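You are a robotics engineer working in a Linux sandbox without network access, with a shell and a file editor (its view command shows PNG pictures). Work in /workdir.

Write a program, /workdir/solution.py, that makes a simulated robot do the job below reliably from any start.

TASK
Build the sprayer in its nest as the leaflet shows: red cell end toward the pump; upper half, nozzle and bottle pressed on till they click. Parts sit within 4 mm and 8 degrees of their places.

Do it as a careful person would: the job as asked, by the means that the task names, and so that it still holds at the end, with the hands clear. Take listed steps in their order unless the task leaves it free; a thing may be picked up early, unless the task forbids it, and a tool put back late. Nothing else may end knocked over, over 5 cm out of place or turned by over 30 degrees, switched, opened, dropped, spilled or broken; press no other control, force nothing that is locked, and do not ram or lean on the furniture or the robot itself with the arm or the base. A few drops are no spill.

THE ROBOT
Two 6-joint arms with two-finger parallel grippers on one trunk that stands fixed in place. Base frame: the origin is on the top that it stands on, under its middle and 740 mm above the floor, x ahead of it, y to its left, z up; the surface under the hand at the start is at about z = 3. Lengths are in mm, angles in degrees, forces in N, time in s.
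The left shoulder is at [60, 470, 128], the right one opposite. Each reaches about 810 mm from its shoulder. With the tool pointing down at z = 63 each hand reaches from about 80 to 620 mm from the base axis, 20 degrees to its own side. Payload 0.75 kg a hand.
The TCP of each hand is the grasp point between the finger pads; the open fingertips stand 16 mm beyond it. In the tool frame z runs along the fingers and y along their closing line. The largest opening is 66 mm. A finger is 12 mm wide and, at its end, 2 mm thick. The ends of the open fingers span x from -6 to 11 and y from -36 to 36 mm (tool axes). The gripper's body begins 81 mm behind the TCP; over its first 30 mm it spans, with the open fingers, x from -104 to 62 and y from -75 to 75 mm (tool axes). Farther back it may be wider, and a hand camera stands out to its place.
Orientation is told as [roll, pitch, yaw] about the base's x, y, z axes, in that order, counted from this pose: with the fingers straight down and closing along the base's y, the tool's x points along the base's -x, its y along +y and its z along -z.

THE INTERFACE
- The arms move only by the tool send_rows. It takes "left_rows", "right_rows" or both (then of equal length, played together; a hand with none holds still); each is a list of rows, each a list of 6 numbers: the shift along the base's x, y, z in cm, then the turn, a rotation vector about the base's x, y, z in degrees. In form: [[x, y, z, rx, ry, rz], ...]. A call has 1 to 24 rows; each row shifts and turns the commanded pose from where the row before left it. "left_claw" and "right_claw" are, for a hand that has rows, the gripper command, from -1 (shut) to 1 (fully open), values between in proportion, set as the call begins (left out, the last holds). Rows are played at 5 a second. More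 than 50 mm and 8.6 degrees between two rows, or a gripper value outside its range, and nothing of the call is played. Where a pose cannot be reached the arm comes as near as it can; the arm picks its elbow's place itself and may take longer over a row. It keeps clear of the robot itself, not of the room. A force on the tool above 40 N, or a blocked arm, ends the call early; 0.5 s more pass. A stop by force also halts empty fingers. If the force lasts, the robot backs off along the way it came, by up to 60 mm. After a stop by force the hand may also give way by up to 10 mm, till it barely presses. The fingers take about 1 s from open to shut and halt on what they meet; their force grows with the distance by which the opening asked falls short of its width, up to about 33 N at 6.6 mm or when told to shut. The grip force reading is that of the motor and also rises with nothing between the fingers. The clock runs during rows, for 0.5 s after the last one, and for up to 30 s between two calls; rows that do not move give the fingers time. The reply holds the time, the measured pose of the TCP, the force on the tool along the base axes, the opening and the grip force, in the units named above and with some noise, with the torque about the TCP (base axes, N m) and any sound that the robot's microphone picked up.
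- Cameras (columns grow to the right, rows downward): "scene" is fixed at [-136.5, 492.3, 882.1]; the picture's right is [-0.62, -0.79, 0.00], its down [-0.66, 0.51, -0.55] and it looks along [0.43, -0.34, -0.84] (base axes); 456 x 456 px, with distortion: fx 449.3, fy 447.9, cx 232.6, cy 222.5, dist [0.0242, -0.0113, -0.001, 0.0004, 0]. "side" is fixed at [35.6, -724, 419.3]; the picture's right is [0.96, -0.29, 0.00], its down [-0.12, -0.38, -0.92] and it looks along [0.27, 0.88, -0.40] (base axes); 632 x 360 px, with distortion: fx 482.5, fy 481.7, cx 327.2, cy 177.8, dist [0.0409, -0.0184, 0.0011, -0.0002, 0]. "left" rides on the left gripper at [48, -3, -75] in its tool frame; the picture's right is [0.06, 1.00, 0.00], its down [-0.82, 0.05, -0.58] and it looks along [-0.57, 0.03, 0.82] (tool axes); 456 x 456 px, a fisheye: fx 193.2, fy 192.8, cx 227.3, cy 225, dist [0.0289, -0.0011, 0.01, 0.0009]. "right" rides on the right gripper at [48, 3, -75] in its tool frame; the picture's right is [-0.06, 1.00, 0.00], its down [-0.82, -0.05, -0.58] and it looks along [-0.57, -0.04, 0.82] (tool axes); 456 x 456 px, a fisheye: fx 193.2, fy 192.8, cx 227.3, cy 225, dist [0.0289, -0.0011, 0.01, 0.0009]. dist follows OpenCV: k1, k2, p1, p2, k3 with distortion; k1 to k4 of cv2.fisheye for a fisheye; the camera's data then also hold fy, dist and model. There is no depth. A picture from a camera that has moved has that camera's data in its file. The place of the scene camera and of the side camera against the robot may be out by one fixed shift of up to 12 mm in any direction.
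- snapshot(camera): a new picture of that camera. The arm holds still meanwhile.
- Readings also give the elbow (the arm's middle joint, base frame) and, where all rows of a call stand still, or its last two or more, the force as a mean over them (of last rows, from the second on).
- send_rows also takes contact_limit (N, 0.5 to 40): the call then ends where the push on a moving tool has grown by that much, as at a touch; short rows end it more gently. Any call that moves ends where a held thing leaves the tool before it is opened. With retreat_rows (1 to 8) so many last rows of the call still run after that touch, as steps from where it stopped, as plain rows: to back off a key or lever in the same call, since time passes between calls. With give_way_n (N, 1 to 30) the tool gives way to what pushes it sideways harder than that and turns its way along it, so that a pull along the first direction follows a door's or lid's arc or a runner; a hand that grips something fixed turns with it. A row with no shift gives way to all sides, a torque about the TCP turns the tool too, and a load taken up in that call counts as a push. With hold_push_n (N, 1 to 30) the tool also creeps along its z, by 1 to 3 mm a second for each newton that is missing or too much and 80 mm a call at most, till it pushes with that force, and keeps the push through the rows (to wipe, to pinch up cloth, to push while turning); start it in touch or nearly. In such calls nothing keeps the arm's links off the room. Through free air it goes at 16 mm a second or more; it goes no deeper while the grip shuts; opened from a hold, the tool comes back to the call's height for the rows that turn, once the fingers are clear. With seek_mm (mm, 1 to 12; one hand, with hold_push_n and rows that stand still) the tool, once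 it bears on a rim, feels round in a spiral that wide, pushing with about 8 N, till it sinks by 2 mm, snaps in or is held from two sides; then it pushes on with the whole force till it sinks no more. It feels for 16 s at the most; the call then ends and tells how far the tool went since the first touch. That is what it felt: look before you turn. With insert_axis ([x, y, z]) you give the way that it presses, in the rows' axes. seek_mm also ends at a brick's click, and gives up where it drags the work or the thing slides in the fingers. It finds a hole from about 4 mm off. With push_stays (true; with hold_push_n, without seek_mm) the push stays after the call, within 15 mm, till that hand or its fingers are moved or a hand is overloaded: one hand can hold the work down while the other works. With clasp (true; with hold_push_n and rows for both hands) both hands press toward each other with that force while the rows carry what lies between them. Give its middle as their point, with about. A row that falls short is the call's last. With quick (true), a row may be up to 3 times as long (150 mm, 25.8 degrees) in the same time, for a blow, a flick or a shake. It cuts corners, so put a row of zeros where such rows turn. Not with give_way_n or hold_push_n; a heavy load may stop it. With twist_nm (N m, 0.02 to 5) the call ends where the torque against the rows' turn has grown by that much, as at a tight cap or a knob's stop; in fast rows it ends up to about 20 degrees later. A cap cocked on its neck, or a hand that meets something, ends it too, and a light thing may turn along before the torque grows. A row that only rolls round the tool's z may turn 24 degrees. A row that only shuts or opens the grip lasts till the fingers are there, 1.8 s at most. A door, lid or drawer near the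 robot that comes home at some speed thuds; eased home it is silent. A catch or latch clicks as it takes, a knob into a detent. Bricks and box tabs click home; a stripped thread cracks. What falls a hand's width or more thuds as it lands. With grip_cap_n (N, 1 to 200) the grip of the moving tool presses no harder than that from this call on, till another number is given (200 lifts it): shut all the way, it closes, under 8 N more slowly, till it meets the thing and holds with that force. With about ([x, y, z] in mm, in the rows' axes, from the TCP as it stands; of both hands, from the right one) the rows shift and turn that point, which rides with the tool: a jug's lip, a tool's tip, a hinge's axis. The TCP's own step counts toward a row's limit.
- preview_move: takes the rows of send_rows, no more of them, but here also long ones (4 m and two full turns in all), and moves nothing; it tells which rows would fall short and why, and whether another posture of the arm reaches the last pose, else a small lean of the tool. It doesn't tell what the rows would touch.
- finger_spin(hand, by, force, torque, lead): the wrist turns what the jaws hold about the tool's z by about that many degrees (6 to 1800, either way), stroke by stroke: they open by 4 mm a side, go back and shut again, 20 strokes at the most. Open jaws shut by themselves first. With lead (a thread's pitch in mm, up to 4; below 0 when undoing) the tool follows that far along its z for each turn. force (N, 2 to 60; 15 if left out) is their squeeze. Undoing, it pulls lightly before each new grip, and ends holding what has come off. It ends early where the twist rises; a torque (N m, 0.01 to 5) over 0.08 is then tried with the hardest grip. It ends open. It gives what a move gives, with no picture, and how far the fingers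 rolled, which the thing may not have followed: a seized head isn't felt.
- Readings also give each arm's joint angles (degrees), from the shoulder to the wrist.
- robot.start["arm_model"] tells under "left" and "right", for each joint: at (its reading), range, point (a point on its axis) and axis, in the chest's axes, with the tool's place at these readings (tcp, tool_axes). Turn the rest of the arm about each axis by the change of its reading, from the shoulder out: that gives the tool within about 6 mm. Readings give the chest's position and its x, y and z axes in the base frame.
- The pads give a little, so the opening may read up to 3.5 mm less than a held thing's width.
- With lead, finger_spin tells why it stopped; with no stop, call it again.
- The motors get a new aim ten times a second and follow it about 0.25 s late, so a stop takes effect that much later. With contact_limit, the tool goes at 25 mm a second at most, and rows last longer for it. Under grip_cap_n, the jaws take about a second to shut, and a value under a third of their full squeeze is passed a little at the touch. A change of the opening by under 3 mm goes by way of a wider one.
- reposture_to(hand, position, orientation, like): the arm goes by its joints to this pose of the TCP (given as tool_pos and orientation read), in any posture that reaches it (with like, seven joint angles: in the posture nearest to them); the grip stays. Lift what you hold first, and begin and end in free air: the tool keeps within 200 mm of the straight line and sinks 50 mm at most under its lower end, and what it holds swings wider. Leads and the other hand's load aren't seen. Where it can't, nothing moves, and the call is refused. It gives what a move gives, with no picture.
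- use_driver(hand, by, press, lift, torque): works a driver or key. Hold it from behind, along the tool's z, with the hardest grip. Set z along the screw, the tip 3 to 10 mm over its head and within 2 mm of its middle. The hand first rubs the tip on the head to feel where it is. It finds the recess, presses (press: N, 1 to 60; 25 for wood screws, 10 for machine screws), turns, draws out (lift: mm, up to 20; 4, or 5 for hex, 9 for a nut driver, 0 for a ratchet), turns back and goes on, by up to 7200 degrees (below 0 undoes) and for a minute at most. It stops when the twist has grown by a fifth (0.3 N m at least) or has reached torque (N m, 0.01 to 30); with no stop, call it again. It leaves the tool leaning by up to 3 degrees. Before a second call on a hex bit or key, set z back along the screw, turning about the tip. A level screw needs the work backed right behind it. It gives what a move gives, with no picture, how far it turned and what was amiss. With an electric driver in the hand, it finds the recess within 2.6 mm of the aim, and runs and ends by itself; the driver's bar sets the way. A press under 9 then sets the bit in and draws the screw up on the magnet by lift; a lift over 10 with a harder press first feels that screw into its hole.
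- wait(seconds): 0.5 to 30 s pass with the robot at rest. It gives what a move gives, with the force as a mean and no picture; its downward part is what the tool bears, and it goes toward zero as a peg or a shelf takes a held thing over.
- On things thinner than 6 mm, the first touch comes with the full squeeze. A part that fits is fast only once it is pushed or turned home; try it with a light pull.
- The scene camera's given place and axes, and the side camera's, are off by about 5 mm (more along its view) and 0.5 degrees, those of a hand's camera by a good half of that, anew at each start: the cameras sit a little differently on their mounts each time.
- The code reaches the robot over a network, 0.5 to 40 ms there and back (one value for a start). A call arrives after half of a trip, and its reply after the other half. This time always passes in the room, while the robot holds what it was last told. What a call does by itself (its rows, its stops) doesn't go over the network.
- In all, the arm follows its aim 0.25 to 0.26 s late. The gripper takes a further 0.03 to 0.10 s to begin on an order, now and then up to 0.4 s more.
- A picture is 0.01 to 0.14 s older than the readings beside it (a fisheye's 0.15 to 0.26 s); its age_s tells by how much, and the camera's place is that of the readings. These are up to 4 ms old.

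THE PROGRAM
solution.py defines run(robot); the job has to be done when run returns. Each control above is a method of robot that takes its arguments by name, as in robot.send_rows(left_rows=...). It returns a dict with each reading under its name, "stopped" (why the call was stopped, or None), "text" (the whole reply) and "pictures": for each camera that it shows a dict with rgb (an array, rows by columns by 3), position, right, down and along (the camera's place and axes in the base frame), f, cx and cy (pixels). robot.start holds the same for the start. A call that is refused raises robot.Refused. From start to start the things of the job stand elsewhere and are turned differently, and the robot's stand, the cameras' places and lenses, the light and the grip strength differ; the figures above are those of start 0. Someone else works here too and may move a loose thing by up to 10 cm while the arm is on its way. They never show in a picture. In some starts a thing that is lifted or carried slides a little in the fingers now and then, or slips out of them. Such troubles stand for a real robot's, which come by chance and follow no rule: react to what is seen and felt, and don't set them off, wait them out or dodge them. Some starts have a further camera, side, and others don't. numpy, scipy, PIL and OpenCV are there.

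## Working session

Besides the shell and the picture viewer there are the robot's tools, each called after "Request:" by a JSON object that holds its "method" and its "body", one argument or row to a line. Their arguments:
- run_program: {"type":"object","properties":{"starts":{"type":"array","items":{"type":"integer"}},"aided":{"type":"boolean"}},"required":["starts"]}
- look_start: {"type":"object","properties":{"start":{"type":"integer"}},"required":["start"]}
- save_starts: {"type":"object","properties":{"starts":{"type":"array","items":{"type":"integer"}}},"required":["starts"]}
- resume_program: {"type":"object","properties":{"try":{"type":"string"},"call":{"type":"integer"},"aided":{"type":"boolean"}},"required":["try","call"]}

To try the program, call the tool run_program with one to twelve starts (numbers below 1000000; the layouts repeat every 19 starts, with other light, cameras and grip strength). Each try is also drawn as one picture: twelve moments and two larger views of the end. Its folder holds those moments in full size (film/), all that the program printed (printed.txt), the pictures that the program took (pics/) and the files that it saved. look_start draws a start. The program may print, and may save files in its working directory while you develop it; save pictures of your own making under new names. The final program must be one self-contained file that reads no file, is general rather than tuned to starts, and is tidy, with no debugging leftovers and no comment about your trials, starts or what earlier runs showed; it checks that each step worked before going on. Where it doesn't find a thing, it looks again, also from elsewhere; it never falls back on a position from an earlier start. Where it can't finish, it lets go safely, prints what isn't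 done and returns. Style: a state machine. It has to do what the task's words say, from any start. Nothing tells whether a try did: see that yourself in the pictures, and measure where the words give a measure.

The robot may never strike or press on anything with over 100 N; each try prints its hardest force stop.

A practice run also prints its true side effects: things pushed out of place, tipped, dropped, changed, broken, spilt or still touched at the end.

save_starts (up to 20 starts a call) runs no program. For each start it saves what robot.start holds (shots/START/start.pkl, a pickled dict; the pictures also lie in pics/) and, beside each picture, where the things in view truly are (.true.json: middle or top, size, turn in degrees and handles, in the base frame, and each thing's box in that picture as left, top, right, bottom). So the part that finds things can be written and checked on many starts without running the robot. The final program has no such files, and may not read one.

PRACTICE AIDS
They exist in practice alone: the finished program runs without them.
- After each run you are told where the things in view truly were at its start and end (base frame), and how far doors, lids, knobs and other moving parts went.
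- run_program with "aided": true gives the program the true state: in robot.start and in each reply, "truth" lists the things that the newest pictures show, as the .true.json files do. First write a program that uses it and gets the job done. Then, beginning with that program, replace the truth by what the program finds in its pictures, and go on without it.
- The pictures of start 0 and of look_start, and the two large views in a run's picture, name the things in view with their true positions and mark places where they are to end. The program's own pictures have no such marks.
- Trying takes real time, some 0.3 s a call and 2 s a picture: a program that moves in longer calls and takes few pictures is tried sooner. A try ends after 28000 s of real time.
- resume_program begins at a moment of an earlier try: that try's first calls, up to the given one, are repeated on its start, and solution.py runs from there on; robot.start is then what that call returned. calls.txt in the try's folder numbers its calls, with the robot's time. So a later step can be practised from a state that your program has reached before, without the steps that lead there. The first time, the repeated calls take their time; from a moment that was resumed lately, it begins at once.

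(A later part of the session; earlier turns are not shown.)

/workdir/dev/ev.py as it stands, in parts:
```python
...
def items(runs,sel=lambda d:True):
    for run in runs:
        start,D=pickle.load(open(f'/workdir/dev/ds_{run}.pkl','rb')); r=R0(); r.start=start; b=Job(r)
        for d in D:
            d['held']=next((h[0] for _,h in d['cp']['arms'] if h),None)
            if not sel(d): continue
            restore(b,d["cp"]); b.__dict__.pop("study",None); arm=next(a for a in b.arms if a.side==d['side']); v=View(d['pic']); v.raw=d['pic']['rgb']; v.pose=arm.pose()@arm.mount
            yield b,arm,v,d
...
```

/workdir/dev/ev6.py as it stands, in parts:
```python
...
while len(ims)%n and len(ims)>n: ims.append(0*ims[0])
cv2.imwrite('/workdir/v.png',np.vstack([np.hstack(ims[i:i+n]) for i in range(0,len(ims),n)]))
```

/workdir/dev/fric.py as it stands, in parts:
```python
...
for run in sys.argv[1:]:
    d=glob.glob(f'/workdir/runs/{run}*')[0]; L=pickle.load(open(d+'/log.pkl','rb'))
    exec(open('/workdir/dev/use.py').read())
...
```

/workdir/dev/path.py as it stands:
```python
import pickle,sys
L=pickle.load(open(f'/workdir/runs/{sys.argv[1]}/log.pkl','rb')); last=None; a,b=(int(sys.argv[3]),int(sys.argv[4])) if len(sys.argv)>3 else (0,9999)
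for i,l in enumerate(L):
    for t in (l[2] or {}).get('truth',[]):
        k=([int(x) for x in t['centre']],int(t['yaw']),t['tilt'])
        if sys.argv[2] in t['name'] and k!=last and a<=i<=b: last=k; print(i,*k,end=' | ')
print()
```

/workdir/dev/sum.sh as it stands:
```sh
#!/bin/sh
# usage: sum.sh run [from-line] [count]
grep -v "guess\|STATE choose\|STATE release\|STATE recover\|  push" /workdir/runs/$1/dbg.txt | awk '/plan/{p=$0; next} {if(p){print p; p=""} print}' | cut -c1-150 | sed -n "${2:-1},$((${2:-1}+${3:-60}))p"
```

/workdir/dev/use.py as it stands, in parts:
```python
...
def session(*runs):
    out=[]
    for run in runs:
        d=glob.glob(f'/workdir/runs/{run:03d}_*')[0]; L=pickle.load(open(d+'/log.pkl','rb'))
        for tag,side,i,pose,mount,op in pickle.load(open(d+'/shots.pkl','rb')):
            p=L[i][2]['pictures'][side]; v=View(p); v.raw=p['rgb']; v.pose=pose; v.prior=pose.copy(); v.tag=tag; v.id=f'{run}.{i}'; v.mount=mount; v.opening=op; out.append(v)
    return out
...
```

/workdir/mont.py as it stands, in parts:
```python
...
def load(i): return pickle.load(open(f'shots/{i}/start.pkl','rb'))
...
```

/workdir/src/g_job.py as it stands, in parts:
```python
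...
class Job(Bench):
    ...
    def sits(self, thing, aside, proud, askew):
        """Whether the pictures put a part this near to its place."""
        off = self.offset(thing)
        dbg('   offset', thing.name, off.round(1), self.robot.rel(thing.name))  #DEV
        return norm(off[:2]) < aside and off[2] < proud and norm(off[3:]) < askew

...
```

```bash
cd /workdir; sed -i "s/int(t\['yaw'\]),t\['tilt'\]/int(t.get('yaw',0)),t.get('tilt')/" dev/path.py; dev/sum.sh 051_start85 1 400 | sed -n '/STATE fetch cell/,/STATE fetch pump/p' | grep -v settle | head -150 | cut -c1-120; python dev/path.py 051_start85 purple 150 470 | cut -c1-3000
```

```text
STATE fetch cell call 126
   plan cell 0.1 left [0 0 0] 9 lean 1 roll 0.0
   look 128 l nest 0.82/0.17 lower half 0.70/0.38 cell 0.93/1.00
   look 130 l lower half 0.70/0.26 cell 0.93/1.00
   gripped cell 13.0 [-0.3  0.3 -0.3  0.1 -0.  -0.1]
   look 136 l nest 0.84/0.05 lower half 0.64/0.17 cell 0.86/0.62
STATE bed cell call 136
   look 139 l nest 0.73/0.16 lower half 0.82/0.48 cell 0.82/0.63
   look 142 l nest 0.91/0.13 lower half 0.79/0.43 cell 0.85/0.63
   touch 1.7 F -3.2 6.12 lag 0.9
STATE check cell call 152
   look 153 l nest 0.87/0.28 lower half 0.79/0.63 cell 0.74/1.00
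   widened cell 0 [0.7 1. ] [1. 1.]
   look 155 l nest 0.74/0.55 lower half 0.83/0.88 cell 1.00/1.00
   offset cell [ 2.7  0.5  5.6  0.  -5.7 -1. ] T [98, 110, 27] -90 9 [16, 37]
   look 157 l nest 0.57/0.37 lower half 0.82/0.88 cell 1.00/1.00
   offset cell [ 2.5  0.3  5.3  0.  -5.3 -1. ] T [98, 110, 27] -90 9 [16, 37]
   look 159 l nest 0.69/0.40 lower half 0.85/0.78 cell 0.78/1.00
   offset cell [ 2.5  0.1  5.1  0.  -6.8 -0.4] T [98, 110, 27] -90 9 [16, 37]
   offset cell [ 2.5  0.1  5.1  0.  -6.8 -0.4] T [98, 110, 27] -90 9 [16, 37]
STATE tamp cell call 159
   look 162 l nest 0.79/0.23 lower half 0.77/0.42
   touch 10.4 F 2.6 11.66 lag 1.1
STATE check cell call 175
   look 176 l nest 0.75/0.32 lower half 0.83/0.65 cell 0.81/1.00
   widened cell 0 [0.7 1. ] [1. 1.]
   look 178 l nest 0.74/0.56 lower half 0.82/0.87 cell 1.00/1.00
   offset cell [ 2.7  0.7  5.9  0.  -4.8 -1.4] T [98, 110, 27] -90 9 [16, 37]
   look 180 l nest 0.69/0.37 lower half 0.76/0.88 cell 0.92/1.00
   offset cell [ 2.7  0.3  5.4  0.  -5.  -1.2] T [98, 110, 27] -90 9 [16, 37]
   look 182 l nest 0.69/0.41 lower half 0.89/0.78 cell 0.72/1.00
   offset cell [ 2.8  0.   5.  -0.  -6.7 -0.5] T [98, 110, 27] -90 9 [16, 37]
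   offset cell [ 2.8  0.   5.  -0.  -6.7 -0.5] T [98, 110, 27] -90 9 [16, 37]
STATE tamp cell call 182
   look 185 l nest 0.79/0.25 lower half 0.79/0.40
   touch 10.6 F 2.9 10.66 lag 1.4
STATE check cell call 198
   look 199 l nest 0.76/0.34 lower half 0.81/0.65 cell 0.81/1.00
   widened cell 0 [0.7 1. ] [1. 1.]
   look 201 l nest 0.75/0.53 lower half 0.81/0.87 cell 1.00/1.00
   offset cell [ 2.7  0.5  5.8  0.  -4.8 -1.2] T [98, 110, 27] -90 9 [16, 37]
   look 203 l nest 0.65/0.37 lower half 0.76/0.88 cell 1.00/1.00
   offset cell [ 2.6  0.2  5.3  0.  -4.9 -1.1] T [98, 110, 27] -90 9 [16, 37]
   look 205 l nest 0.67/0.42 lower half 0.86/0.76 cell 0.76/1.00
   offset cell [ 2.7 -0.1  5.   0.  -6.5 -0.5] T [98, 110, 27] -90 9 [16, 37]
SETBACK the cell does not lie in its seat
STATE inspect cell call 207
   look 209 l nest 0.90/0.47 lower half 0.86/0.85
STATE fetch cell call 209
   plan cell 0.2 left [0 0 0] 9 lean 6 roll 0.0
   look 211 l nest 0.77/0.29 lower half 0.80/0.57 cell 1.00/1.00
   look 213 l nest 0.82/0.24 lower half 0.81/0.52 cell 0.81/1.00
   gripped cell 15.2 [ 0.  -4.3 -1.9  0.6  0.  -1.4]
   look 219 l nest 0.76/0.22 lower half 0.17/0.42 cell 0.70/0.80
STATE bed cell call 219
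   look 221 l nest 0.70/0.24 lower half 0.17/0.47 cell 0.76/0.80
   look 224 l nest 0.74/0.19 lower half 0.08/0.47 cell 0.75/0.80
   touch 2.7 F 7.2 4.09 lag 0.7
STATE check cell call 232
   widened cell 0 [0.73 1.  ] [1. 1.]
   look 233 l nest 0.80/0.29 lower half 0.82/0.65 cell 1.00/1.00
   widened cell 0 [0.71 1.  ] [0.93 1.  ]
   look 235 l nest 0.71/0.57 lower half 0.81/0.85 cell 0.93/1.00
   offset cell [ 1.6  4.8  7.   0.  -5.3 -3.7] T [95, 113, 27] -96 26 [14, 40]
   look 237 l nest 0.66/0.37 lower half 0.81/0.86 cell 0.93/1.00
   offset cell [ 1.5  4.4  6.5  0.  -3.5 -4.4] T [95, 113, 27] -96 26 [14, 40]
   widened cell 0 [0.45 1.  ] [0.86 1.  ]
   look 239 l nest 0.70/0.40 lower half 0.83/0.74 cell 0.86/1.00
   offset cell [ 0.7  3.2  4.  -0.  -9.3 -1.7] T [95, 113, 27] -96 26 [14, 40]
   offset cell [ 0.7  3.2  4.  -0.  -9.3 -1.7] T [95, 113, 27] -96 26 [14, 40]
STATE tamp cell call 239
   look 242 l nest 0.76/0.25 lower half 0.78/0.41
   touch 6.6 F 1.2 8.01 lag 1.1
STATE check cell call 254
   look 255 l nest 0.71/0.34 lower half 0.80/0.66 cell 0.78/1.00
   widened cell 0 [0.7 1. ] [0.95 1.  ]
   look 257 l nest 0.71/0.57 lower half 0.82/0.84 cell 0.95/1.00
   offset cell [ 1.7  4.3  5.6 -0.  -5.1 -3.7] T [94, 113, 27] -96 26 [14, 40]
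   look 259 l nest 0.65/0.38 lower half 0.82/0.86 cell 0.99/1.00
   offset cell [ 1.7  4.   5.4  0.  -5.  -3.7] T [94, 113, 27] -96 26 [14, 40]
   look 261 l nest 0.67/0.40 lower half 0.85/0.76 cell 0.76/1.00
   offset cell [ 1.7  3.8  4.9 -0.  -7.3 -2.7] T [94, 113, 27] -96 26 [14, 40]
   offset cell [ 1.7  3.8  4.9 -0.  -7.3 -2.7] T [94, 113, 27] -96 26 [14, 40]
STATE tamp cell call 261
   look 264 l nest 0.79/0.25 lower half 0.83/0.41
   touch 10.0 F 2.9 10.58 lag 1.3
STATE check cell call 277
   look 278 l nest 0.75/0.33 lower half 0.78/0.63 cell 0.78/1.00
   widened cell 0 [0.69 1.  ] [0.92 1.  ]
   look 280 l nest 0.75/0.53 lower half 0.80/0.84 cell 0.92/1.00
   offset cell [ 1.8  4.2  5.8 -0.  -4.5 -4. ] T [94, 113, 27] -96 26 [14, 40]
   look 282 l nest 0.69/0.37 lower half 0.79/0.87 cell 0.76/1.00
   offset cell [ 1.8  3.9  5.3 -0.  -5.1 -3.6] T [94, 113, 27] -96 26 [14, 40]
   look 284 l nest 0.67/0.41 lower half 0.87/0.76 cell 0.72/1.00
   offset cell [ 1.8  3.7  5.1 -0.  -6.7 -3. ] T [94, 113, 27] -96 26 [14, 40]
SETBACK the cell does not lie in its seat
STATE inspect cell call 286
   look 288 l nest 0.85/0.47 lower half 0.86/0.86
STATE fetch cell call 288
   plan cell 0.2 left [0 0 0] 9 lean 7 roll 0.0
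   look 290 l nest 0.71/0.28 lower half 0.79/0.56 cell 1.00/1.00
   look 292 l nest 0.79/0.24 lower half 0.77/0.55 cell 0.85/1.00
   gripped cell 15.0 [ 0.3 -1.2  0.3  0.1  0.1 -0.1]
   look 297 l nest 0.74/0.22 lower half 0.22/0.45 cell 0.75/0.80
STATE bed cell call 297
   look 299 l nest 0.71/0.24 lower half 0.12/0.48 cell 0.83/0.80
   look 302 l nest 0.79/0.20 lower half 0.19/0.45 cell 0.79/0.80
   touch 4.2 F 6.2 4.82 lag 0.5
STATE check cell call 309
   look 310 l nest 0.80/0.30 lower half 0.20/0.66 cell 1.00/1.00
   look 312 l nest 0.64/0.55 lower half 0.24/0.84 cell 0.71/1.00
   offset cell [ 2.  -0.3  0.4  0.   0.4 -0.4] T [94, 109, 24] -90 4 [16, 31]
STATE inspect cell call 312
   look 314 l nest 0.75/0.48 lower half 0.22/0.84
   look 318 r nest 0.82/0.49 lower half 0.28/0.90
   look 322 l nest 0.83/0.58 lower half 0.20/0.87
SETBACK the lower half has left its seat
STATE find lower half call 324
   look 326 l nest 0.66/0.69
   offset lower half [ 3.4  4.   7.7 -3.3 -0.6  4. ] T [138, 29, 24] -86 4 [8, 41]
STATE check lower half call 326
   widened lower half 0 [0.42 0.85] [0.96 0.83]
   look 328 l nest 0.78/0.44 lower half 0.96/0.83
   offset lower half [ 3.5  4.1  7.4 -3.4 -0.4  3.9] T [138, 29, 24] -86 4 [8, 41]
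   look 330 l nest 0.75/0.47 lower half 0.94/0.77
   offset lower half [ 3.5  4.2  7.7 -3.5 -0.5  3.9] T [138, 29, 24] -86 4 [8, 41]
   look 332 l nest 0.85/0.45 lower half 0.95/0.84
   offset lower half [ 3.5  4.2  7.8 -3.6 -0.5  3.9] T [138, 29, 24] -86 4 [8, 41]
SETBACK the lower half does not lie in its seat
STATE fetch lower half call 334
   plan lower half 0.2 left [-66.   74.3  -6.5] 9 lean 4 roll 0.0
   look 336 l nest 0.88/0.31 lower half 0.85/0.67
   look 338 l nest 0.79/0.19 lower half 0.81/0.65
   gripped lower half 34.6 [-0.3  0.1 -1.  -0.  -0.3 -0.5]
   look 344 l nest 0.86/0.25 lower half 0.61/0.49
STATE lay lower half call 344
   look 346 l nest 0.93/0.20 lower half 0.63/0.48
   look 349 l nest 0.85/0.15 lower half 0.70/0.48
   look 351 l nest 0.82/0.10 lower half 0.74/0.48
   touch 6.7 F -2.6 9.29 lag 1.2
   look 364 l nest 0.87/0.09 lower half 0.76/0.48
   offset lower half [-0.5  0.4  2.3 -0.6 -0.5  0.2] T [135, 29, 19] -90 1 [8, 30]
STATE check lower half call 368
   look 370 l nest 0.75/0.43 lower half 0.95/0.86
   offset lower half [ 0.4 -0.3  1.6 -0.  -0.4  0.1] T [134, 29, 18] -90 0 [8, 28]
STATE fetch pump call 370
150 [98, 110, 27] -90 9 | 169 [98, 110, 26] -90 9 | 173 [98, 109, 27] -89 9 | 174 [98, 110, 27] -90 9 | 192 [98, 110, 26] -90 9 | 195 [98, 109, 27] -89 10 | 197 [98, 110, 27] -90 9 | 216 [97, 113, 27] -96 19 | 217 [97, 114, 35] -95 19 | 218 [97, 115, 57] -94 19 | 220 [94, 110, 56] -91 18 | 222 [94, 109, 45] -91 17 | 223 [94, 109, 36] -92 18 | 225 [94, 110, 33] -92 18 | 226 [94, 111, 32] -92 18 | 227 [94, 110, 32] -92 19 | 229 [94, 111, 30] -92 19 | 230 [95, 113, 27] -96 26 | 249 [95, 113, 27] -96 25 | 251 [94, 112, 27] -95 19 | 252 [94, 112, 27] -95 18 | 253 [94, 113, 27] -96 26 | 272 [94, 113, 27] -96 25 | 273 [94, 113, 27] -96 26 | 274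 [94, 112, 27] -95 19 | 275 [94, 112, 27] -95 18 | 276 [94, 113, 27] -96 26 | 294 [94, 113, 27] -96 22 | 295 [94, 115, 36] -95 21 | 296 [94, 116, 57] -95 21 | 298 [92, 109, 57] -90 19 | 300 [91, 109, 45] -90 19 | 301 [91, 108, 36] -91 20 | 303 [91, 108, 34] -91 20 | 304 [91, 108, 34] -91 21 | 305 [93, 109, 32] -91 21 | 306 [94, 109, 30] -91 21 | 307 [94, 109, 24] -90 4 | 342 [94, 110, 33] -89 4 | 343 [94, 110, 59] -89 4 | 345 [96, 112, 65] -93 0 | 347 [97, 111, 53] -93 1 | 348 [96, 111, 44] -94 1 | 350 [96, 110, 31] -94 1 | 353 [97, 110, 30] -94 1 | 354 [97, 111, 30] -94 1 | 355 [97, 111, 29] -94 1 | 356 [97, 110, 29] -93 1 | 359 [97, 111, 28] -93 2 | 360 [97, 111, 24] -93 1 | 361 [97, 111, 23] -93 1 | 362 [96, 111, 23] -93 1 | 366 [96, 111, 23] -93 0 | 424 [96, 112, 23] -93 0 | 425 [96, 111, 23] -93 0 | 426 [97, 111, 23] -93 0 | 430 [97, 111, 23] -94 0 | 464 [97, 113, 23] -93 0 | 470 [96, 113, 23] -93 0 | 
```

```bash
cd /workdir; cat > dev/zoom.py <<'EOF'
"""zoom.py 'RUN:ids;..' thing-substring [half px]: crops round a thing's true box"""
import sys,pickle,glob,cv2,numpy as np
ims=[]; h=int(sys.argv[3]) if len(sys.argv)>3 else 50; n=int(sys.argv[4]) if len(sys.argv)>4 else 4
for spec in sys.argv[1].split(';'):
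    run,ids=spec.split(':'); L=pickle.load(open(glob.glob(f'/workdir/runs/{run}*')[0]+'/log.pkl','rb'))
    for i in ids.split(','):
        r=L[int(i)][2]; cam,p=list(r['pictures'].items())[0]; t=next(t for t in r['truth'] if sys.argv[2] in t['name'])
        b=next(v for k,v in t.items() if 'box' in k); b=b[cam] if isinstance(b,dict) else b
        x,y=int((b[0]+b[2])/2)+h,int((b[1]+b[3])/2)+h; im=np.pad(p['rgb'],((h,h),(h,h),(0,0)))[y-h:y+h,x-h:x+h,::-1][::-1,::-1]
        im=cv2.resize(np.ascontiguousarray(im),(440,440),interpolation=cv2.INTER_CUBIC); cv2.putText(im,run[-7:]+':'+i,(3,14),0,.5,(0,255,255),1); ims.append(im)
while len(ims)%n and len(ims)>n: ims.append(0*ims[0])
cv2.imwrite('/workdir/v.png',np.vstack([np.hstack(ims[i:i+n]) for i in range(0,len(ims),n)]))
EOF
python - <<'EOF'
import pickle
L=pickle.load(open('/workdir/runs/051_start83/log.pkl','rb')); print([t for t in L[123][2]['truth'] if 'purple' in t['name']])
EOF
```

```text
[{'name': 'purple battery cell', 'centre': [146.0, 61.0, 27.0], 'size': [15.0, 50.0, 14.0], 'yaw': 62.0, 'tilt': 108, 'foot_top_z': [14.0, 39.0]}]
```

```bash
cd /workdir && ls && wc -l src/* && cat src/a_geom.py src/b_shapes.py
```

```text
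__pycache__
dev
mk.sh
mont.py
old
pics
runs
shots
solution.py
src
src_044
src_046
src_048
src_049
src_050
src_051
start0
v.png
v2.png
x1.py
  128 src/a_geom.py
   82 src/b_shapes.py
  266 src/c_vision.py
  239 src/d_arm.py
  110 src/e_parts.py
  447 src/f_cell.py
  533 src/g_job.py
 1805 total
import math

import cv2
import numpy as np
from scipy.spatial import ConvexHull
from scipy.spatial.transform import Rotation

RAD = math.pi / 180
DOWN = np.diag([-1.0, 1.0, -1.0, 1.0])


# ---------------------------------------------------------------- geometry (mm, degrees)

def frame(place=(0, 0, 0), turn=(0, 0, 0)):
    """A pose from a place and a rotation vector."""
    pose = np.eye(4)
    pose[:3, :3] = cv2.Rodrigues(np.asarray(turn, float) * RAD)[0]
    pose[:3, 3] = place
    return pose


def spin(x=0.0, y=0.0, z=0.0):
    return frame(turn=(x, y, z))


def inv(pose):
    back = np.eye(4)
    back[:3, :3] = pose[:3, :3].T
    back[:3, 3] = -pose[:3, :3].T @ pose[:3, 3]
    return back


def carry(pose, points):
    return np.asarray(points, float) @ pose[:3, :3].T + pose[:3, 3]


def gap(to, start):
    """Shift and rotation vector, in the base axes, that lead from one pose to another."""
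    turn = Rotation.from_matrix(to[:3, :3] @ start[:3, :3].T).as_rotvec() / RAD
    return np.r_[to[:3, 3] - start[:3, 3], turn]


def moved(pose, step):
    """The pose shifted and, given six numbers, also turned about itself, in the base axes."""
    new = pose.copy()
    new[:3, 3] += step[:3]
    if len(step) > 3:
        new[:3, :3] = frame(turn=step[3:])[:3, :3] @ pose[:3, :3]
    return new


def raised(pose, height):
    return moved(pose, (0, 0, height))


def norm(vectors):
    return np.linalg.norm(vectors, axis=-1)


def unit(vectors):
    return vectors / np.maximum(norm(vectors), 1e-9)[..., None]


def heading(pose):
    return math.atan2(pose[1, 0], pose[0, 0]) / RAD


def box(x0, x1, y0, y1, z0, z1):
    return np.array([[x, y, z] for x in (x0, x1) for y in (y0, y1) for z in (z0, z1)], float)


def lathe(axis, *rings, centre=(0, 0, 0)):
    """A round body about the x (0) or y (1) axis, from (station, radius) pairs."""
    angle = np.arange(24) * 15 * RAD
    points = np.vstack([np.c_[np.full(24, at), r * np.cos(angle), r * np.sin(angle)] for at, r in rings])
    return (points[:, [1, 0, 2]] if axis else points) + centre


class Shape:
    """A body made of convex solids, each with the tint that sets it off from its background."""

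    def __init__(self, *solids):
        self.solids, self.tints = solids, np.array([tint for tint, _ in solids])
        self.points = np.vstack([points for _, points in solids])
        planes, edges, first, count = [], [], [0], 0
        for number, (_, points) in enumerate(solids):
            hull = ConvexHull(points)
            _, kept, face = np.unique(hull.equations.round(5), axis=0, return_index=True, return_inverse=True)
            face = face.ravel() + first[-1]
            for i, (corners, beside) in enumerate(zip(hull.simplices + count, hull.neighbors)):
                edges += [(corners[k - 1], corners[k - 2], face[i], face[j], number)
                          for k, j in enumerate(beside) if face[i] < face[j]]
            planes.append(hull.equations[kept])
            first.append(first[-1] + len(kept))
            count += len(points)
        self.planes, self.edges, self.first = np.vstack(planes), np.array(edges), first[:-1]

    def outline(self, eye, spacing):
        """Points spread over the solids' outlines as seen from the eye, their outward directions and solids."""
        facing = self.planes[:, :3] @ eye + self.planes[:, 3] > 0
        edges = self.edges[(facing[self.edges[:, 2]] != facing[self.edges[:, 3]]) & (self.tints[self.edges[:, 4]] != '')]
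        a, b = self.points[edges[:, 0]], self.points[edges[:, 1]]
        length = norm(unit(b - eye) - unit(a - eye))
        reach = np.r_[0, np.cumsum(length)]
        along = np.arange(spacing / 2, reach[-1], spacing)
        i = np.searchsorted(reach, along) - 1
        share = (along - reach[i]) / length[i]
        points = a[i] + (b[i] - a[i]) * share[:, None]
        out = unit(np.cross(b[i] - a[i], points - eye))
        bulge = self.planes[edges[i, 2], :3] + self.planes[edges[i, 3], :3]
        return points, out * np.sign((out * bulge).sum(1))[:, None], edges[i, 4]

    def pierced(self, eye, points, margin=0.0):
        """Where the ray to each point enters each solid, as a share of its length; inf where it misses."""
        rate = (points - eye) @ self.planes[:, :3].T
        at = (margin - self.planes[:, 3] - self.planes[:, :3] @ eye) / np.where(np.abs(rate) < 1e-9, 1e-9, rate)
        enter = np.maximum.reduceat(np.where(rate <= -1e-9, at, 0), self.first, axis=1)
        leave = np.minimum.reduceat(np.where(rate > -1e-9, at, np.inf), self.first, axis=1)
        return np.where(enter < leave, enter, np.inf)

    def from_above(self, pose, count=90):
        """The outline of the body in this pose as it shows from straight above: points, outward directions, tints."""
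        eye = carry(inv(pose), pose[:3, 3] + [0, 0, 3000])
        points, out, solids = self.outline(eye, np.ptp(self.points, axis=0).max() / 3000 / 40)
        tints, depth = self.tints[solids], self.pierced(eye, points + out)
        shows = np.flatnonzero(~(((tints[:, None] == self.tints) & np.isfinite(depth)) | (depth < 1)).any(1))
        shows = shows[np.linspace(0, len(shows) - 1, min(count, len(shows))).astype(int)]
        return carry(pose, points[shows]), out[shows] @ pose[:3, :3].T, tints[shows]


# ---------------------------------------------------------------- shapes of the things, in their own frames

def finger_shape(opening):
    """Both fingers in the tool frame: a wedge at the end of each, and an envelope of the rest."""
    tip = [[-1.7, 0.1, 15.4], [7.7, 0.1, 15.4], [-1.7, 2.6, 15.4], [7.7, 2.6, 15.4],
           [-20, 5.2, -35], [15, 5.2, -35], [-20, 24.3, -35], [17.8, 24.3, -35]]
    root = [[-9, 7.5, 0], [10.6, 7.5, 0], [-21, 4, -33], [-32, 4, -70], [25, 4, -70], [-32, 42, -70], [25, 42, -70],
            [18, 28, -33]]
    return Shape(*[(tint, (np.array(points) + [0, opening / 2, 0]) * [1, side, 1]) for side in (-1, 1)
                   for tint, points in (('dark', tip), ('', root), ('', box(-30, 19, 22, 90, -80, -35)))])


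def slab(length, width, height, centre=(0, 0, 0)):
    """A grey plate; the skirt leaves out its lower edges, which lie in shade."""
    x, y = length / 2, width / 2
    return [('grey', box(-x, x, -y, y, 0, height) + centre), ('', box(-x - 2, x + 2, -y - 2, y + 2, 0, 1) + centre)]


def post(x, y, angle):
    """One of the nest's chamfered posts, by the middle of its inner face and the way that it stands off."""
    profile = [(0, 8), (7.1, 8), (7.1, 25.8), (3, 25.8), (0, 22.8)]
    return 'dark', carry(frame((x, y, 0), (0, 0, angle)), [[out, side, z] for out, z in profile for side in (-5.6, 5.6)])


def oval(angles, width, height, power):
    """Points (x, z) on a rounded oval."""
    wave = np.c_[np.cos(angles * RAD), np.sin(angles * RAD)]
    return np.sign(wave) * np.abs(wave) ** (2 / power) * [width, height]


def trough(outer, inner, y0, y1):
    """A thin wall between two (x, z) curves, drawn out along y, as convex strips."""
    return [np.array([[x, y, z] for x, z in np.r_[outer[i:i + 2], inner[i:i + 2]] for y in (y0, y1)])
            for i in range(len(outer) - 1)]


def housing(side, depth, power, profile, *extras):
    """A housing half, below (-1) or above (1) the parting plane: barrel along y, handle toward -x."""
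    angles = np.linspace(0, 180, 11)
    solids = trough(oval(angles, 31, depth, power), oval(angles, 28.5, depth - 2.5, power), -99.8, 99.8)
    angles = np.linspace(0, 180, 7)
    solids += [carry(frame((0, -58.2, 0), (0, 0, 90)), strip)
               for strip in trough(oval(angles, 14, 14, 2), oval(angles, 13, 13, 2), 26, 34.5)]
    outer = np.array([(-30, 88.8), (-85.5, 92.4), (-143.6, 96.4), (-149.4, 95), (-149.8, 31.4), (-145, 20.2),
                      (-136.4, 11.6), (-123.4, 8.1), (-75, 5.1), (-30, 2.2)])
    inner = np.array([(-30, 53), (-61.4, 56.4), (-121, 59.2), (-131.5, 55.5), (-135.2, 39.5), (-131.1, 30.4),
                      (-124, 24), (-110.8, 22), (-75, 20.4), (-30, 18.6)])
    across = unit(outer - inner)
    for i in range(len(outer) - 1):
        solids.append(np.array([[*point, z] for inset, z in profile for k in (i, i + 1)
                                for point in (outer[k] - inset * across[k], inner[k] + inset * across[k])]))
    solids.append(np.array([[x, y, z] for inset, z in profile for x in (-30, inset - 43) for y in (10, 70)]))
    for y, fillet in ((54, -6), (19.2, 7.4)):
        solids.append(np.array([[*point, z] for point in ((-43, y), (-43 - abs(fillet), y), (-43, y + fillet))
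                                for _, z in profile[:2]]))
    return Shape(*[('shell', solid * [1, 1, side]) for solid in solids + list(extras)])


def end_plate(half_thickness):
    rim = oval(np.arange(28) * 360 / 28, 28.1, 16.8, 2.46)
    return 'white', np.array([[x, y, z] for x, z in rim for y in (-half_thickness, half_thickness)])


NEST_AND_TRAY = Shape(*slab(220.4, 240.2, 8), *slab(269.1, 179.3, 6, (20, -245.6, 0)),
                      ('dark', box(-85.6, 8, 64.4, 88, 8, 13.4)), ('dark', box(-66.4, 7.7, 9.3, 15.9, 8, 13.4)),
                      post(90.6, 89.3, 0), post(90.4, -82.1, 0), post(25.8, -86.2, 180),
                      post(-5.9, 2.3, -90), post(-79.9, 98.2, 90), post(-93.2, 59.9, 180))
LOWER = housing(-1, 17.9, 2.5, [(-0.2, 0), (0.1, 1), (5, 13.5)], box(29, 32.6, -11.7, 79.6, 0, 3.4))
UPPER = housing(1, 18.9, 2.74, [(0.2, 0), (0.4, 10.7), (1.5, 12.6)])
CLOSED = Shape(*LOWER.solids, *[(tint, points + [0, 0, 0.8]) for tint, points in UPPER.solids])
CELL = Shape(('cell', lathe(0, (-24.3, 7), (24.3, 7))))
PUMP = Shape(('any', lathe(0, (-30, 11.4), (-29, 12.2), (1, 12.2))), ('white', lathe(0, (1, 12.5), (28.5, 12.5), (29.5, 11.5))),
             ('dark', lathe(0, (20, 12.6), (22, 12.6))))
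COLLAR = Shape(('white', lathe(0, (-11.3, 12.2), (11.3, 12.2))), ('white', lathe(0, (-11.3, 13.2), (-8.3, 13.2))),
               ('white', lathe(0, (8.3, 13.2), (11.3, 13.2))))
MUZZLE = Shape(end_plate(2.4), ('white', lathe(1, (-2.4, 3.9), (-9.7, 3.9), (-10.7, 2.9))))
PANEL = Shape(end_plate(3.0))
NOZZLE = Shape(('blue', lathe(1, (10, 8.45), (-6.7, 8.45), (-9.8, 5.6), (-10.1, 1.5))))
BOTTLE = Shape(('pale', lathe(0, (-54.5, 16), (-51, 18), (18.8, 18), (30.4, 9.4))),
               ('pale', lathe(0, (30.4, 9.4), (52.3, 9.4), (53.8, 8.2))))
```

```bash
cd /workdir && cat src/c_vision.py
```

```text
# ---------------------------------------------------------------- pictures and what they tell

class View:
    """One picture of a hand's fisheye camera."""

    def __init__(self, picture):
        self.rgb = cv2.GaussianBlur(picture['rgb'].astype(np.float32), (0, 0), 0.5)
        self.focal = np.array([picture['f'], picture['fy']])
        self.centre = np.array([picture['cx'], picture['cy']])
        self.dist = np.array(picture['dist'])
        u, _, v = np.linalg.svd(np.array([picture['right'], picture['down'], picture['along']]).T)
        self.told = frame(picture['position'])
        self.told[:3, :3] = u @ v
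        self.pose = self.told
        red, green, blue = cv2.split(self.rgb + 8)
        cool = 2 * (blue - red) / (blue + red)
        self.tints = {'dark': -np.log(red + green + blue + 70), 'white': blue / 128, 'shell': blue / 128,
                      'grey': cool, 'blue': cool, 'pale': blue / 128 + 3 * cool, 'cream': red / 128 - 2 * cool,
                      'cell': (red + blue - 2 * green) / 250, 'any': cv2.merge([green / 128, cool * 2])}

    def pixels(self, points):
        local = carry(inv(self.pose), points)
        off = np.maximum(norm(local[..., :2]), 1e-9)
        angle = np.arctan2(off, local[..., 2])
        bent = angle * np.polyval(np.r_[self.dist[::-1], 1], angle ** 2)
        return self.centre + self.focal * local[..., :2] * (bent / off)[..., None]

    def covers(self, pixels):
        """Whether pixels lie in the lens's circle and above the gripper's body."""
        return (norm(pixels - self.centre) < 1.1 * self.focal[0]) & (pixels[..., 1] < self.centre[1] + 0.6 * self.focal[1])

    def edges(self, pixels, normals, tints, span):
        """How far along each normal the nearest clear fall of its tint lies; nan where there is none."""
        steps = np.arange(-span - 1, span + 1.01, 0.5)
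        found = np.full(len(pixels), np.nan)
        for tint in set(tints):
            i = np.flatnonzero(tints == tint)
            line = pixels[i, None] + normals[i, None] * steps[None, :, None]
            side = normals[i, None, ::-1] * [1, -1]
            level = sum(cv2.remap(self.tints[tint], (line + k * side).astype(np.float32), None, cv2.INTER_LINEAR)
                        for k in (-1, 0, 1)) / 3
            fall = level[:, :-2] - level[:, 2:]
            fall = (norm(fall) if tint == 'any' else fall) * self.covers(line[:, 1:-1])
            peak = (fall[:, 1:-1] >= fall[:, :-2]) & (fall[:, 1:-1] >= fall[:, 2:])
            merit = np.where(peak, fall[:, 1:-1], 0) * np.exp(-0.5 * (steps[2:-2] / (0.8 * span)) ** 2)
            row, j = np.arange(len(i)), merit.argmax(1)
            a, b, c = fall[row, j], fall[row, j + 1], fall[row, j + 2]
            fine = np.clip(0.5 * (a - c) / np.minimum(a - 2 * b + c, -1e-9), -0.5, 0.5)
            found[i] = np.where(merit[row, j] > 0.04, steps[j + 2] + 0.5 * fine, np.nan)
        return found

    def sample(self, tint, points, blocked):
        """A tint at rows of points in space; nan where the picture does not show them."""
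        pixels = self.pixels(points).astype(np.float32)
        shows = self.covers(pixels) & ~blocked(points.reshape(-1, 3)).reshape(points.shape[:2])
        return np.where(shows, cv2.remap(self.tints[tint], pixels, None, cv2.INTER_LINEAR), np.nan)

    def slopes(self, tint, ground):
        """For sixteen headings, how clearly a tint falls that way at each point of a level grid."""
        pixels = self.pixels(ground).astype(np.float32)
        headings = np.arange(16) * math.pi / 8
        fall = np.zeros((16, *ground.shape[:2]), np.float32)
        for plane in cv2.split(self.tints[tint]):
            plane = cv2.GaussianBlur(plane, (0, 0), 0.8)
            steep = np.hypot(*[cv2.Sobel(plane, -1, *order) for order in ((1, 0), (0, 1))]) / 8
            steep, level = [cv2.remap(image, pixels, None, cv2.INTER_LINEAR) for image in (steep, plane)]
            bearing = np.arctan2(-cv2.Sobel(level, -1, 1, 0), -cv2.Sobel(level, -1, 0, 1))
            agree = np.cos(bearing - headings[:, None, None].astype(np.float32))
            agree = np.abs(agree) if tint == 'any' else np.maximum(agree, 0)
            fall = np.maximum(fall, agree ** 8 * np.clip(steep / 0.04 - 0.2, 0, 1))
        return np.array([cv2.dilate(image, np.ones((3, 3))) for image in fall * self.covers(pixels)])

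    def spot(self, shape, rest, blocked, turns=None, count=6):
        """The poses, with their merits, at which the outline of a body lying like `rest` best matches the picture."""
        points, out, tints = shape.from_above(rest)
        middle = points.mean(0)
        radius = norm(points[:, :2] - middle[:2]).max()
        step = float(np.clip(radius / 22, 1.2, 3))
        cells = int(min(1.25 * self.pose[2, 3] + radius / 2, 200 * step) / step)
        x, y = np.meshgrid(*[self.pose[axis, 3] + np.arange(-cells, cells + 1) * step for axis in (0, 1)], indexing='ij')
        ground = np.dstack([x, y, 0 * x + middle[2]])
        coarse = ground[::4, ::4]
        hidden = blocked(coarse.reshape(-1, 3)).reshape(coarse.shape[:2]) | ~self.covers(self.pixels(coarse))
        hidden = np.kron(hidden, np.ones((4, 4), bool))[:len(x), :len(x)]
        pad = int(radius / step) + 2
        falls = {tint: np.pad(np.where(hidden, np.float32(0.2), self.slopes(tint, ground)), ((0, 0), (pad, pad), (pad, pad)),
                              constant_values=0.2) for tint in set(tints)}
        best, turned = np.zeros(x.shape, np.float32), np.zeros(x.shape)
        for turn in np.arange(*(turns or (0, 360)), min(2 * step / radius / RAD, 8)):
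            swing = spin(z=turn)
            offsets = (carry(swing, points - middle)[:, :2] / step).round().astype(int) + pad
            sectors = ((np.arctan2(out[:, 1], out[:, 0]) / RAD + turn) / 22.5).round().astype(int) % 16
            merit = np.zeros(x.shape, np.float32)
            for (i, j), sector, tint in zip(offsets, sectors, tints):
                merit += falls[tint][sector, i:i + len(x), j:j + len(x)]
            turned[merit > best], best = turn, np.maximum(merit, best)
        found = []
        for _ in range(count):
            i, j = np.unravel_index(cv2.GaussianBlur(best, (0, 0), 0.6).argmax(), best.shape)
            found.append((float(best[i, j]) / len(points), frame(ground[i, j], (0, 0, turned[i, j])) @ frame(-middle) @ rest))
            best[norm(ground - ground[i, j]) < 0.4 * radius] = 0
        return found


def support(normals):
    """How firmly edge points with these normals pin an outline down, both ways across the picture."""
    return math.sqrt(np.linalg.det(normals.T @ normals + 0.01 * len(normals) * np.eye(2)))


class Thing:
    """A body with its believed pose: in the base frame, or in the tool frame of the arm that holds it."""

    def __init__(self, name, shape, world):
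        self.name, self.shape = name, shape
        self.own, self.holder, self.known = np.eye(4), None, False
        self.freedom, self.bed, self.least = np.ones(6), None, 0.0
        self.slot = world.enlist(np.ones(6))

    @property
    def pose(self):
        return self.holder.pose() @ self.own if self.holder else self.own

    def state(self):
        return self.own

    def restore(self, state, change):
        self.own = state @ frame(change[:3], change[3:])


class World:
    """One Kalman filter over the poses of all things and the errors of both arms' readings."""

    def __init__(self):
        self.cov = np.zeros((0, 0))
        self.things, self.arms, self.clicks = [], [], 0

    def enlist(self, doubt):
        start = len(self.cov)
        self.cov = np.pad(self.cov, (0, len(doubt)))
        slot = np.arange(start, len(self.cov))
        self.cov[slot, slot] = np.square(doubt)
        return slot

    def add(self, name, shape):
        self.things.append(Thing(name, shape, self))
        return self.things[-1]

    def suppose(self, thing, pose, doubt, holder=None):
        """Believe a new pose, with this doubt along and about the thing's own axes."""
        thing.own, thing.holder, thing.known = pose, holder, True
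        self.cov[thing.slot] = self.cov[:, thing.slot] = 0
        self.loosen(thing, doubt)

    def loosen(self, thing, doubt):
        self.cov[thing.slot, thing.slot] += np.square(doubt * thing.freedom)

    def hinge(self, thing, angle, doubt):
        """Believe that a held thing has swung between the pads by about this angle, and may have slid along them."""
        pad, axis = thing.holder.grip.point, thing.own[1, :3]
        thing.own = thing.own @ frame(pad, axis * angle) @ frame(-pad)
        slides = np.c_[thing.own[[0, 2], :3], np.zeros((2, 3))] / 2
        ways = np.vstack([slides, np.r_[np.cross(pad, axis) * RAD, axis]]) * thing.freedom * doubt
        self.cov[np.ix_(thing.slot, thing.slot)] += ways.T @ ways

    def outline(self, view, thing, poses):
        """The points of a thing's outline that should show as edges, with their outward directions and tints.

        Also gives what share of the whole outline they are.
        """
        eye, pose = view.pose[:3, 3], poses[thing]
        size = np.ptp(thing.shape.points, axis=0).max() / norm(carry(pose, thing.shape.points.mean(0)) - eye)
        points, out, solids = thing.shape.outline(carry(inv(pose), eye), np.clip(size / 25, 0.008, 0.03))
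        points, out, tints = carry(pose, points), out @ pose[:3, :3].T, thing.shape.tints[solids]
        probes, cues = points + out * 0.006 * norm(points - eye)[:, None], tints.astype(object)
        if thing.holder:
            cues[tints == 'white'] = 'any'

        def shown(other, among):
            back, margin = inv(poses[other]), 1.2 if other is not thing and other.holder else 0.0
            depth = other.shape.pierced(carry(back, eye), carry(back, probes[among]), margin)
            alike = (tints[among, None] == other.shape.tints) & np.isfinite(depth)
            on_grey = np.isfinite(depth.min(1)) & (other.shape.tints[depth.argmin(1)] == 'grey')
            cues[among[on_grey & (tints[among] == 'shell')]] = 'cream'
            return among[~(alike | (depth < 1)).any(1)]
        whole = shown(thing, np.arange(len(points)))
        shows = whole[view.covers(view.pixels(points[whole]))]
        for other in poses:
            if other is not thing and other is not thing.bed:
                shows = shown(other, shows)
        return (points[shows], out[shows], cues[shows]), len(shows) / max(len(whole), 1)

    def equations(self, view, arm, thing, sample, span, hint=None):
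        """Misfits of a thing's outline in pixels, and how they change with each of the filter's unknowns."""
        points, out, tints = sample
        pixels = view.pixels(points)
        slope = np.stack([view.pixels(points + 0.1 * axis) - pixels for axis in np.eye(3)], 1) / 0.1
        run = np.einsum('ni,nij->nj', np.cross(out, unit(points - view.pose[:3, 3])), slope)
        normals = unit(run[:, ::-1] * [1, -1])
        normals *= np.sign(np.einsum('ni,nij,nj->n', out, slope, normals))[:, None]
        if hint is None:
            misfit = view.edges(pixels, normals, tints, span)
        else:
            misfit = ((view.pixels(carry(view.pose @ hint @ inv(thing.pose), points)) - pixels) * normals).sum(1)
        pull = np.einsum('nij,nj->ni', slope, normals)
        rows = np.zeros((len(points), len(self.cov)))
        pose = thing.pose
        rows[:, thing.slot] = np.c_[pull @ pose[:3, :3], np.cross(points - pose[:3, 3], pull) @ pose[:3, :3] * RAD]
        for mover, sign in ((arm, -1), (thing.holder, 1)):
            if mover and thing.holder is not arm:
                rows[:, mover.slot] = sign * np.c_[pull, np.cross(points - mover.pose()[:3, 3], pull) * RAD] @ mover.error_map()
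        view.last = pixels  #DEV
        return misfit, rows, normals

    def fit(self, view, arm, things, hints=None):
        """Fit the things' outlines to a picture. Gives for each the share of its visible outline that was
        found, and the share that is visible. Hints are rough poses in the camera's frame to start from.
        """
        owners = self.things + self.arms
        states = [owner.state() for owner in owners]
        change, size = np.zeros(len(self.cov)), len(self.cov)
        scores, info = {}, np.zeros((size, size))
        spans = {}
        for shrink in (8,) * 2 * bool(hints) + (1, 1, 0.7, 0.5, 0.35, 0.25, 0.15, 0, 0):
            view.pose = arm.pose() @ arm.mount
            poses = {thing: thing.pose for thing in self.things if thing.known}
            info, pull = np.zeros((size, size)), np.zeros(size)
            view.marks = []  #DEV
            for thing in things:
                sample, visible = self.outline(view, thing, poses)
                if len(sample[0]) < 8 or visible < thing.least:
                    scores[thing] = (0.0, 0.0)
                    continue
                if thing not in spans:
                    rows = self.equations(view, arm, thing, sample, 2)[1]
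                    spans[thing] = min(2.5 * np.sqrt(((rows @ self.cov) * rows).sum(1).mean()), 14)
                span = 2 + shrink * spans[thing]
                misfit, rows, normals = self.equations(view, arm, thing, sample, span, hints[thing] if shrink > 1 else None)
                view.marks.append((view.last, misfit))  #DEV
                scores[thing] = (support(normals[np.abs(misfit) < 1]) / support(normals), visible)
                spread, misfit = span / 4, np.nan_to_num(misfit, nan=1e3)
                weight = (1 + (misfit / spread) ** 2) ** -1.5 / min(spread, 4) ** 2 * min(0.3, 30 / len(misfit))
                info += rows.T @ (rows * weight[:, None])
                pull += rows.T @ (weight * misfit)
            change = self.cov @ np.linalg.solve(np.eye(size) + info @ self.cov, pull + info @ change)
            for owner, state in zip(owners, states):
                owner.restore(state, change[owner.slot])
        cov = np.linalg.solve(np.eye(size) + self.cov @ info, self.cov)
        self.cov = (cov + cov.T) / 2
        view.pose = arm.pose() @ arm.mount
        return scores

    def listen(self, reply):
        """Keep count of the latches that are engaged."""
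        heard = str(reply.get('heard'))
        self.clicks += heard.count('snap') - heard.count('pop')
        if reply.get('heard'): dbg('   HEARD', heard, self.clicks)  #DEV

    def memo(self):
        return self.cov.copy(), [owner.state() for owner in self.things + self.arms]

    def recall(self, memo):
        self.cov = memo[0].copy()
        for owner, state in zip(self.things + self.arms, memo[1]):
            owner.restore(state, np.zeros(len(owner.slot)))
```

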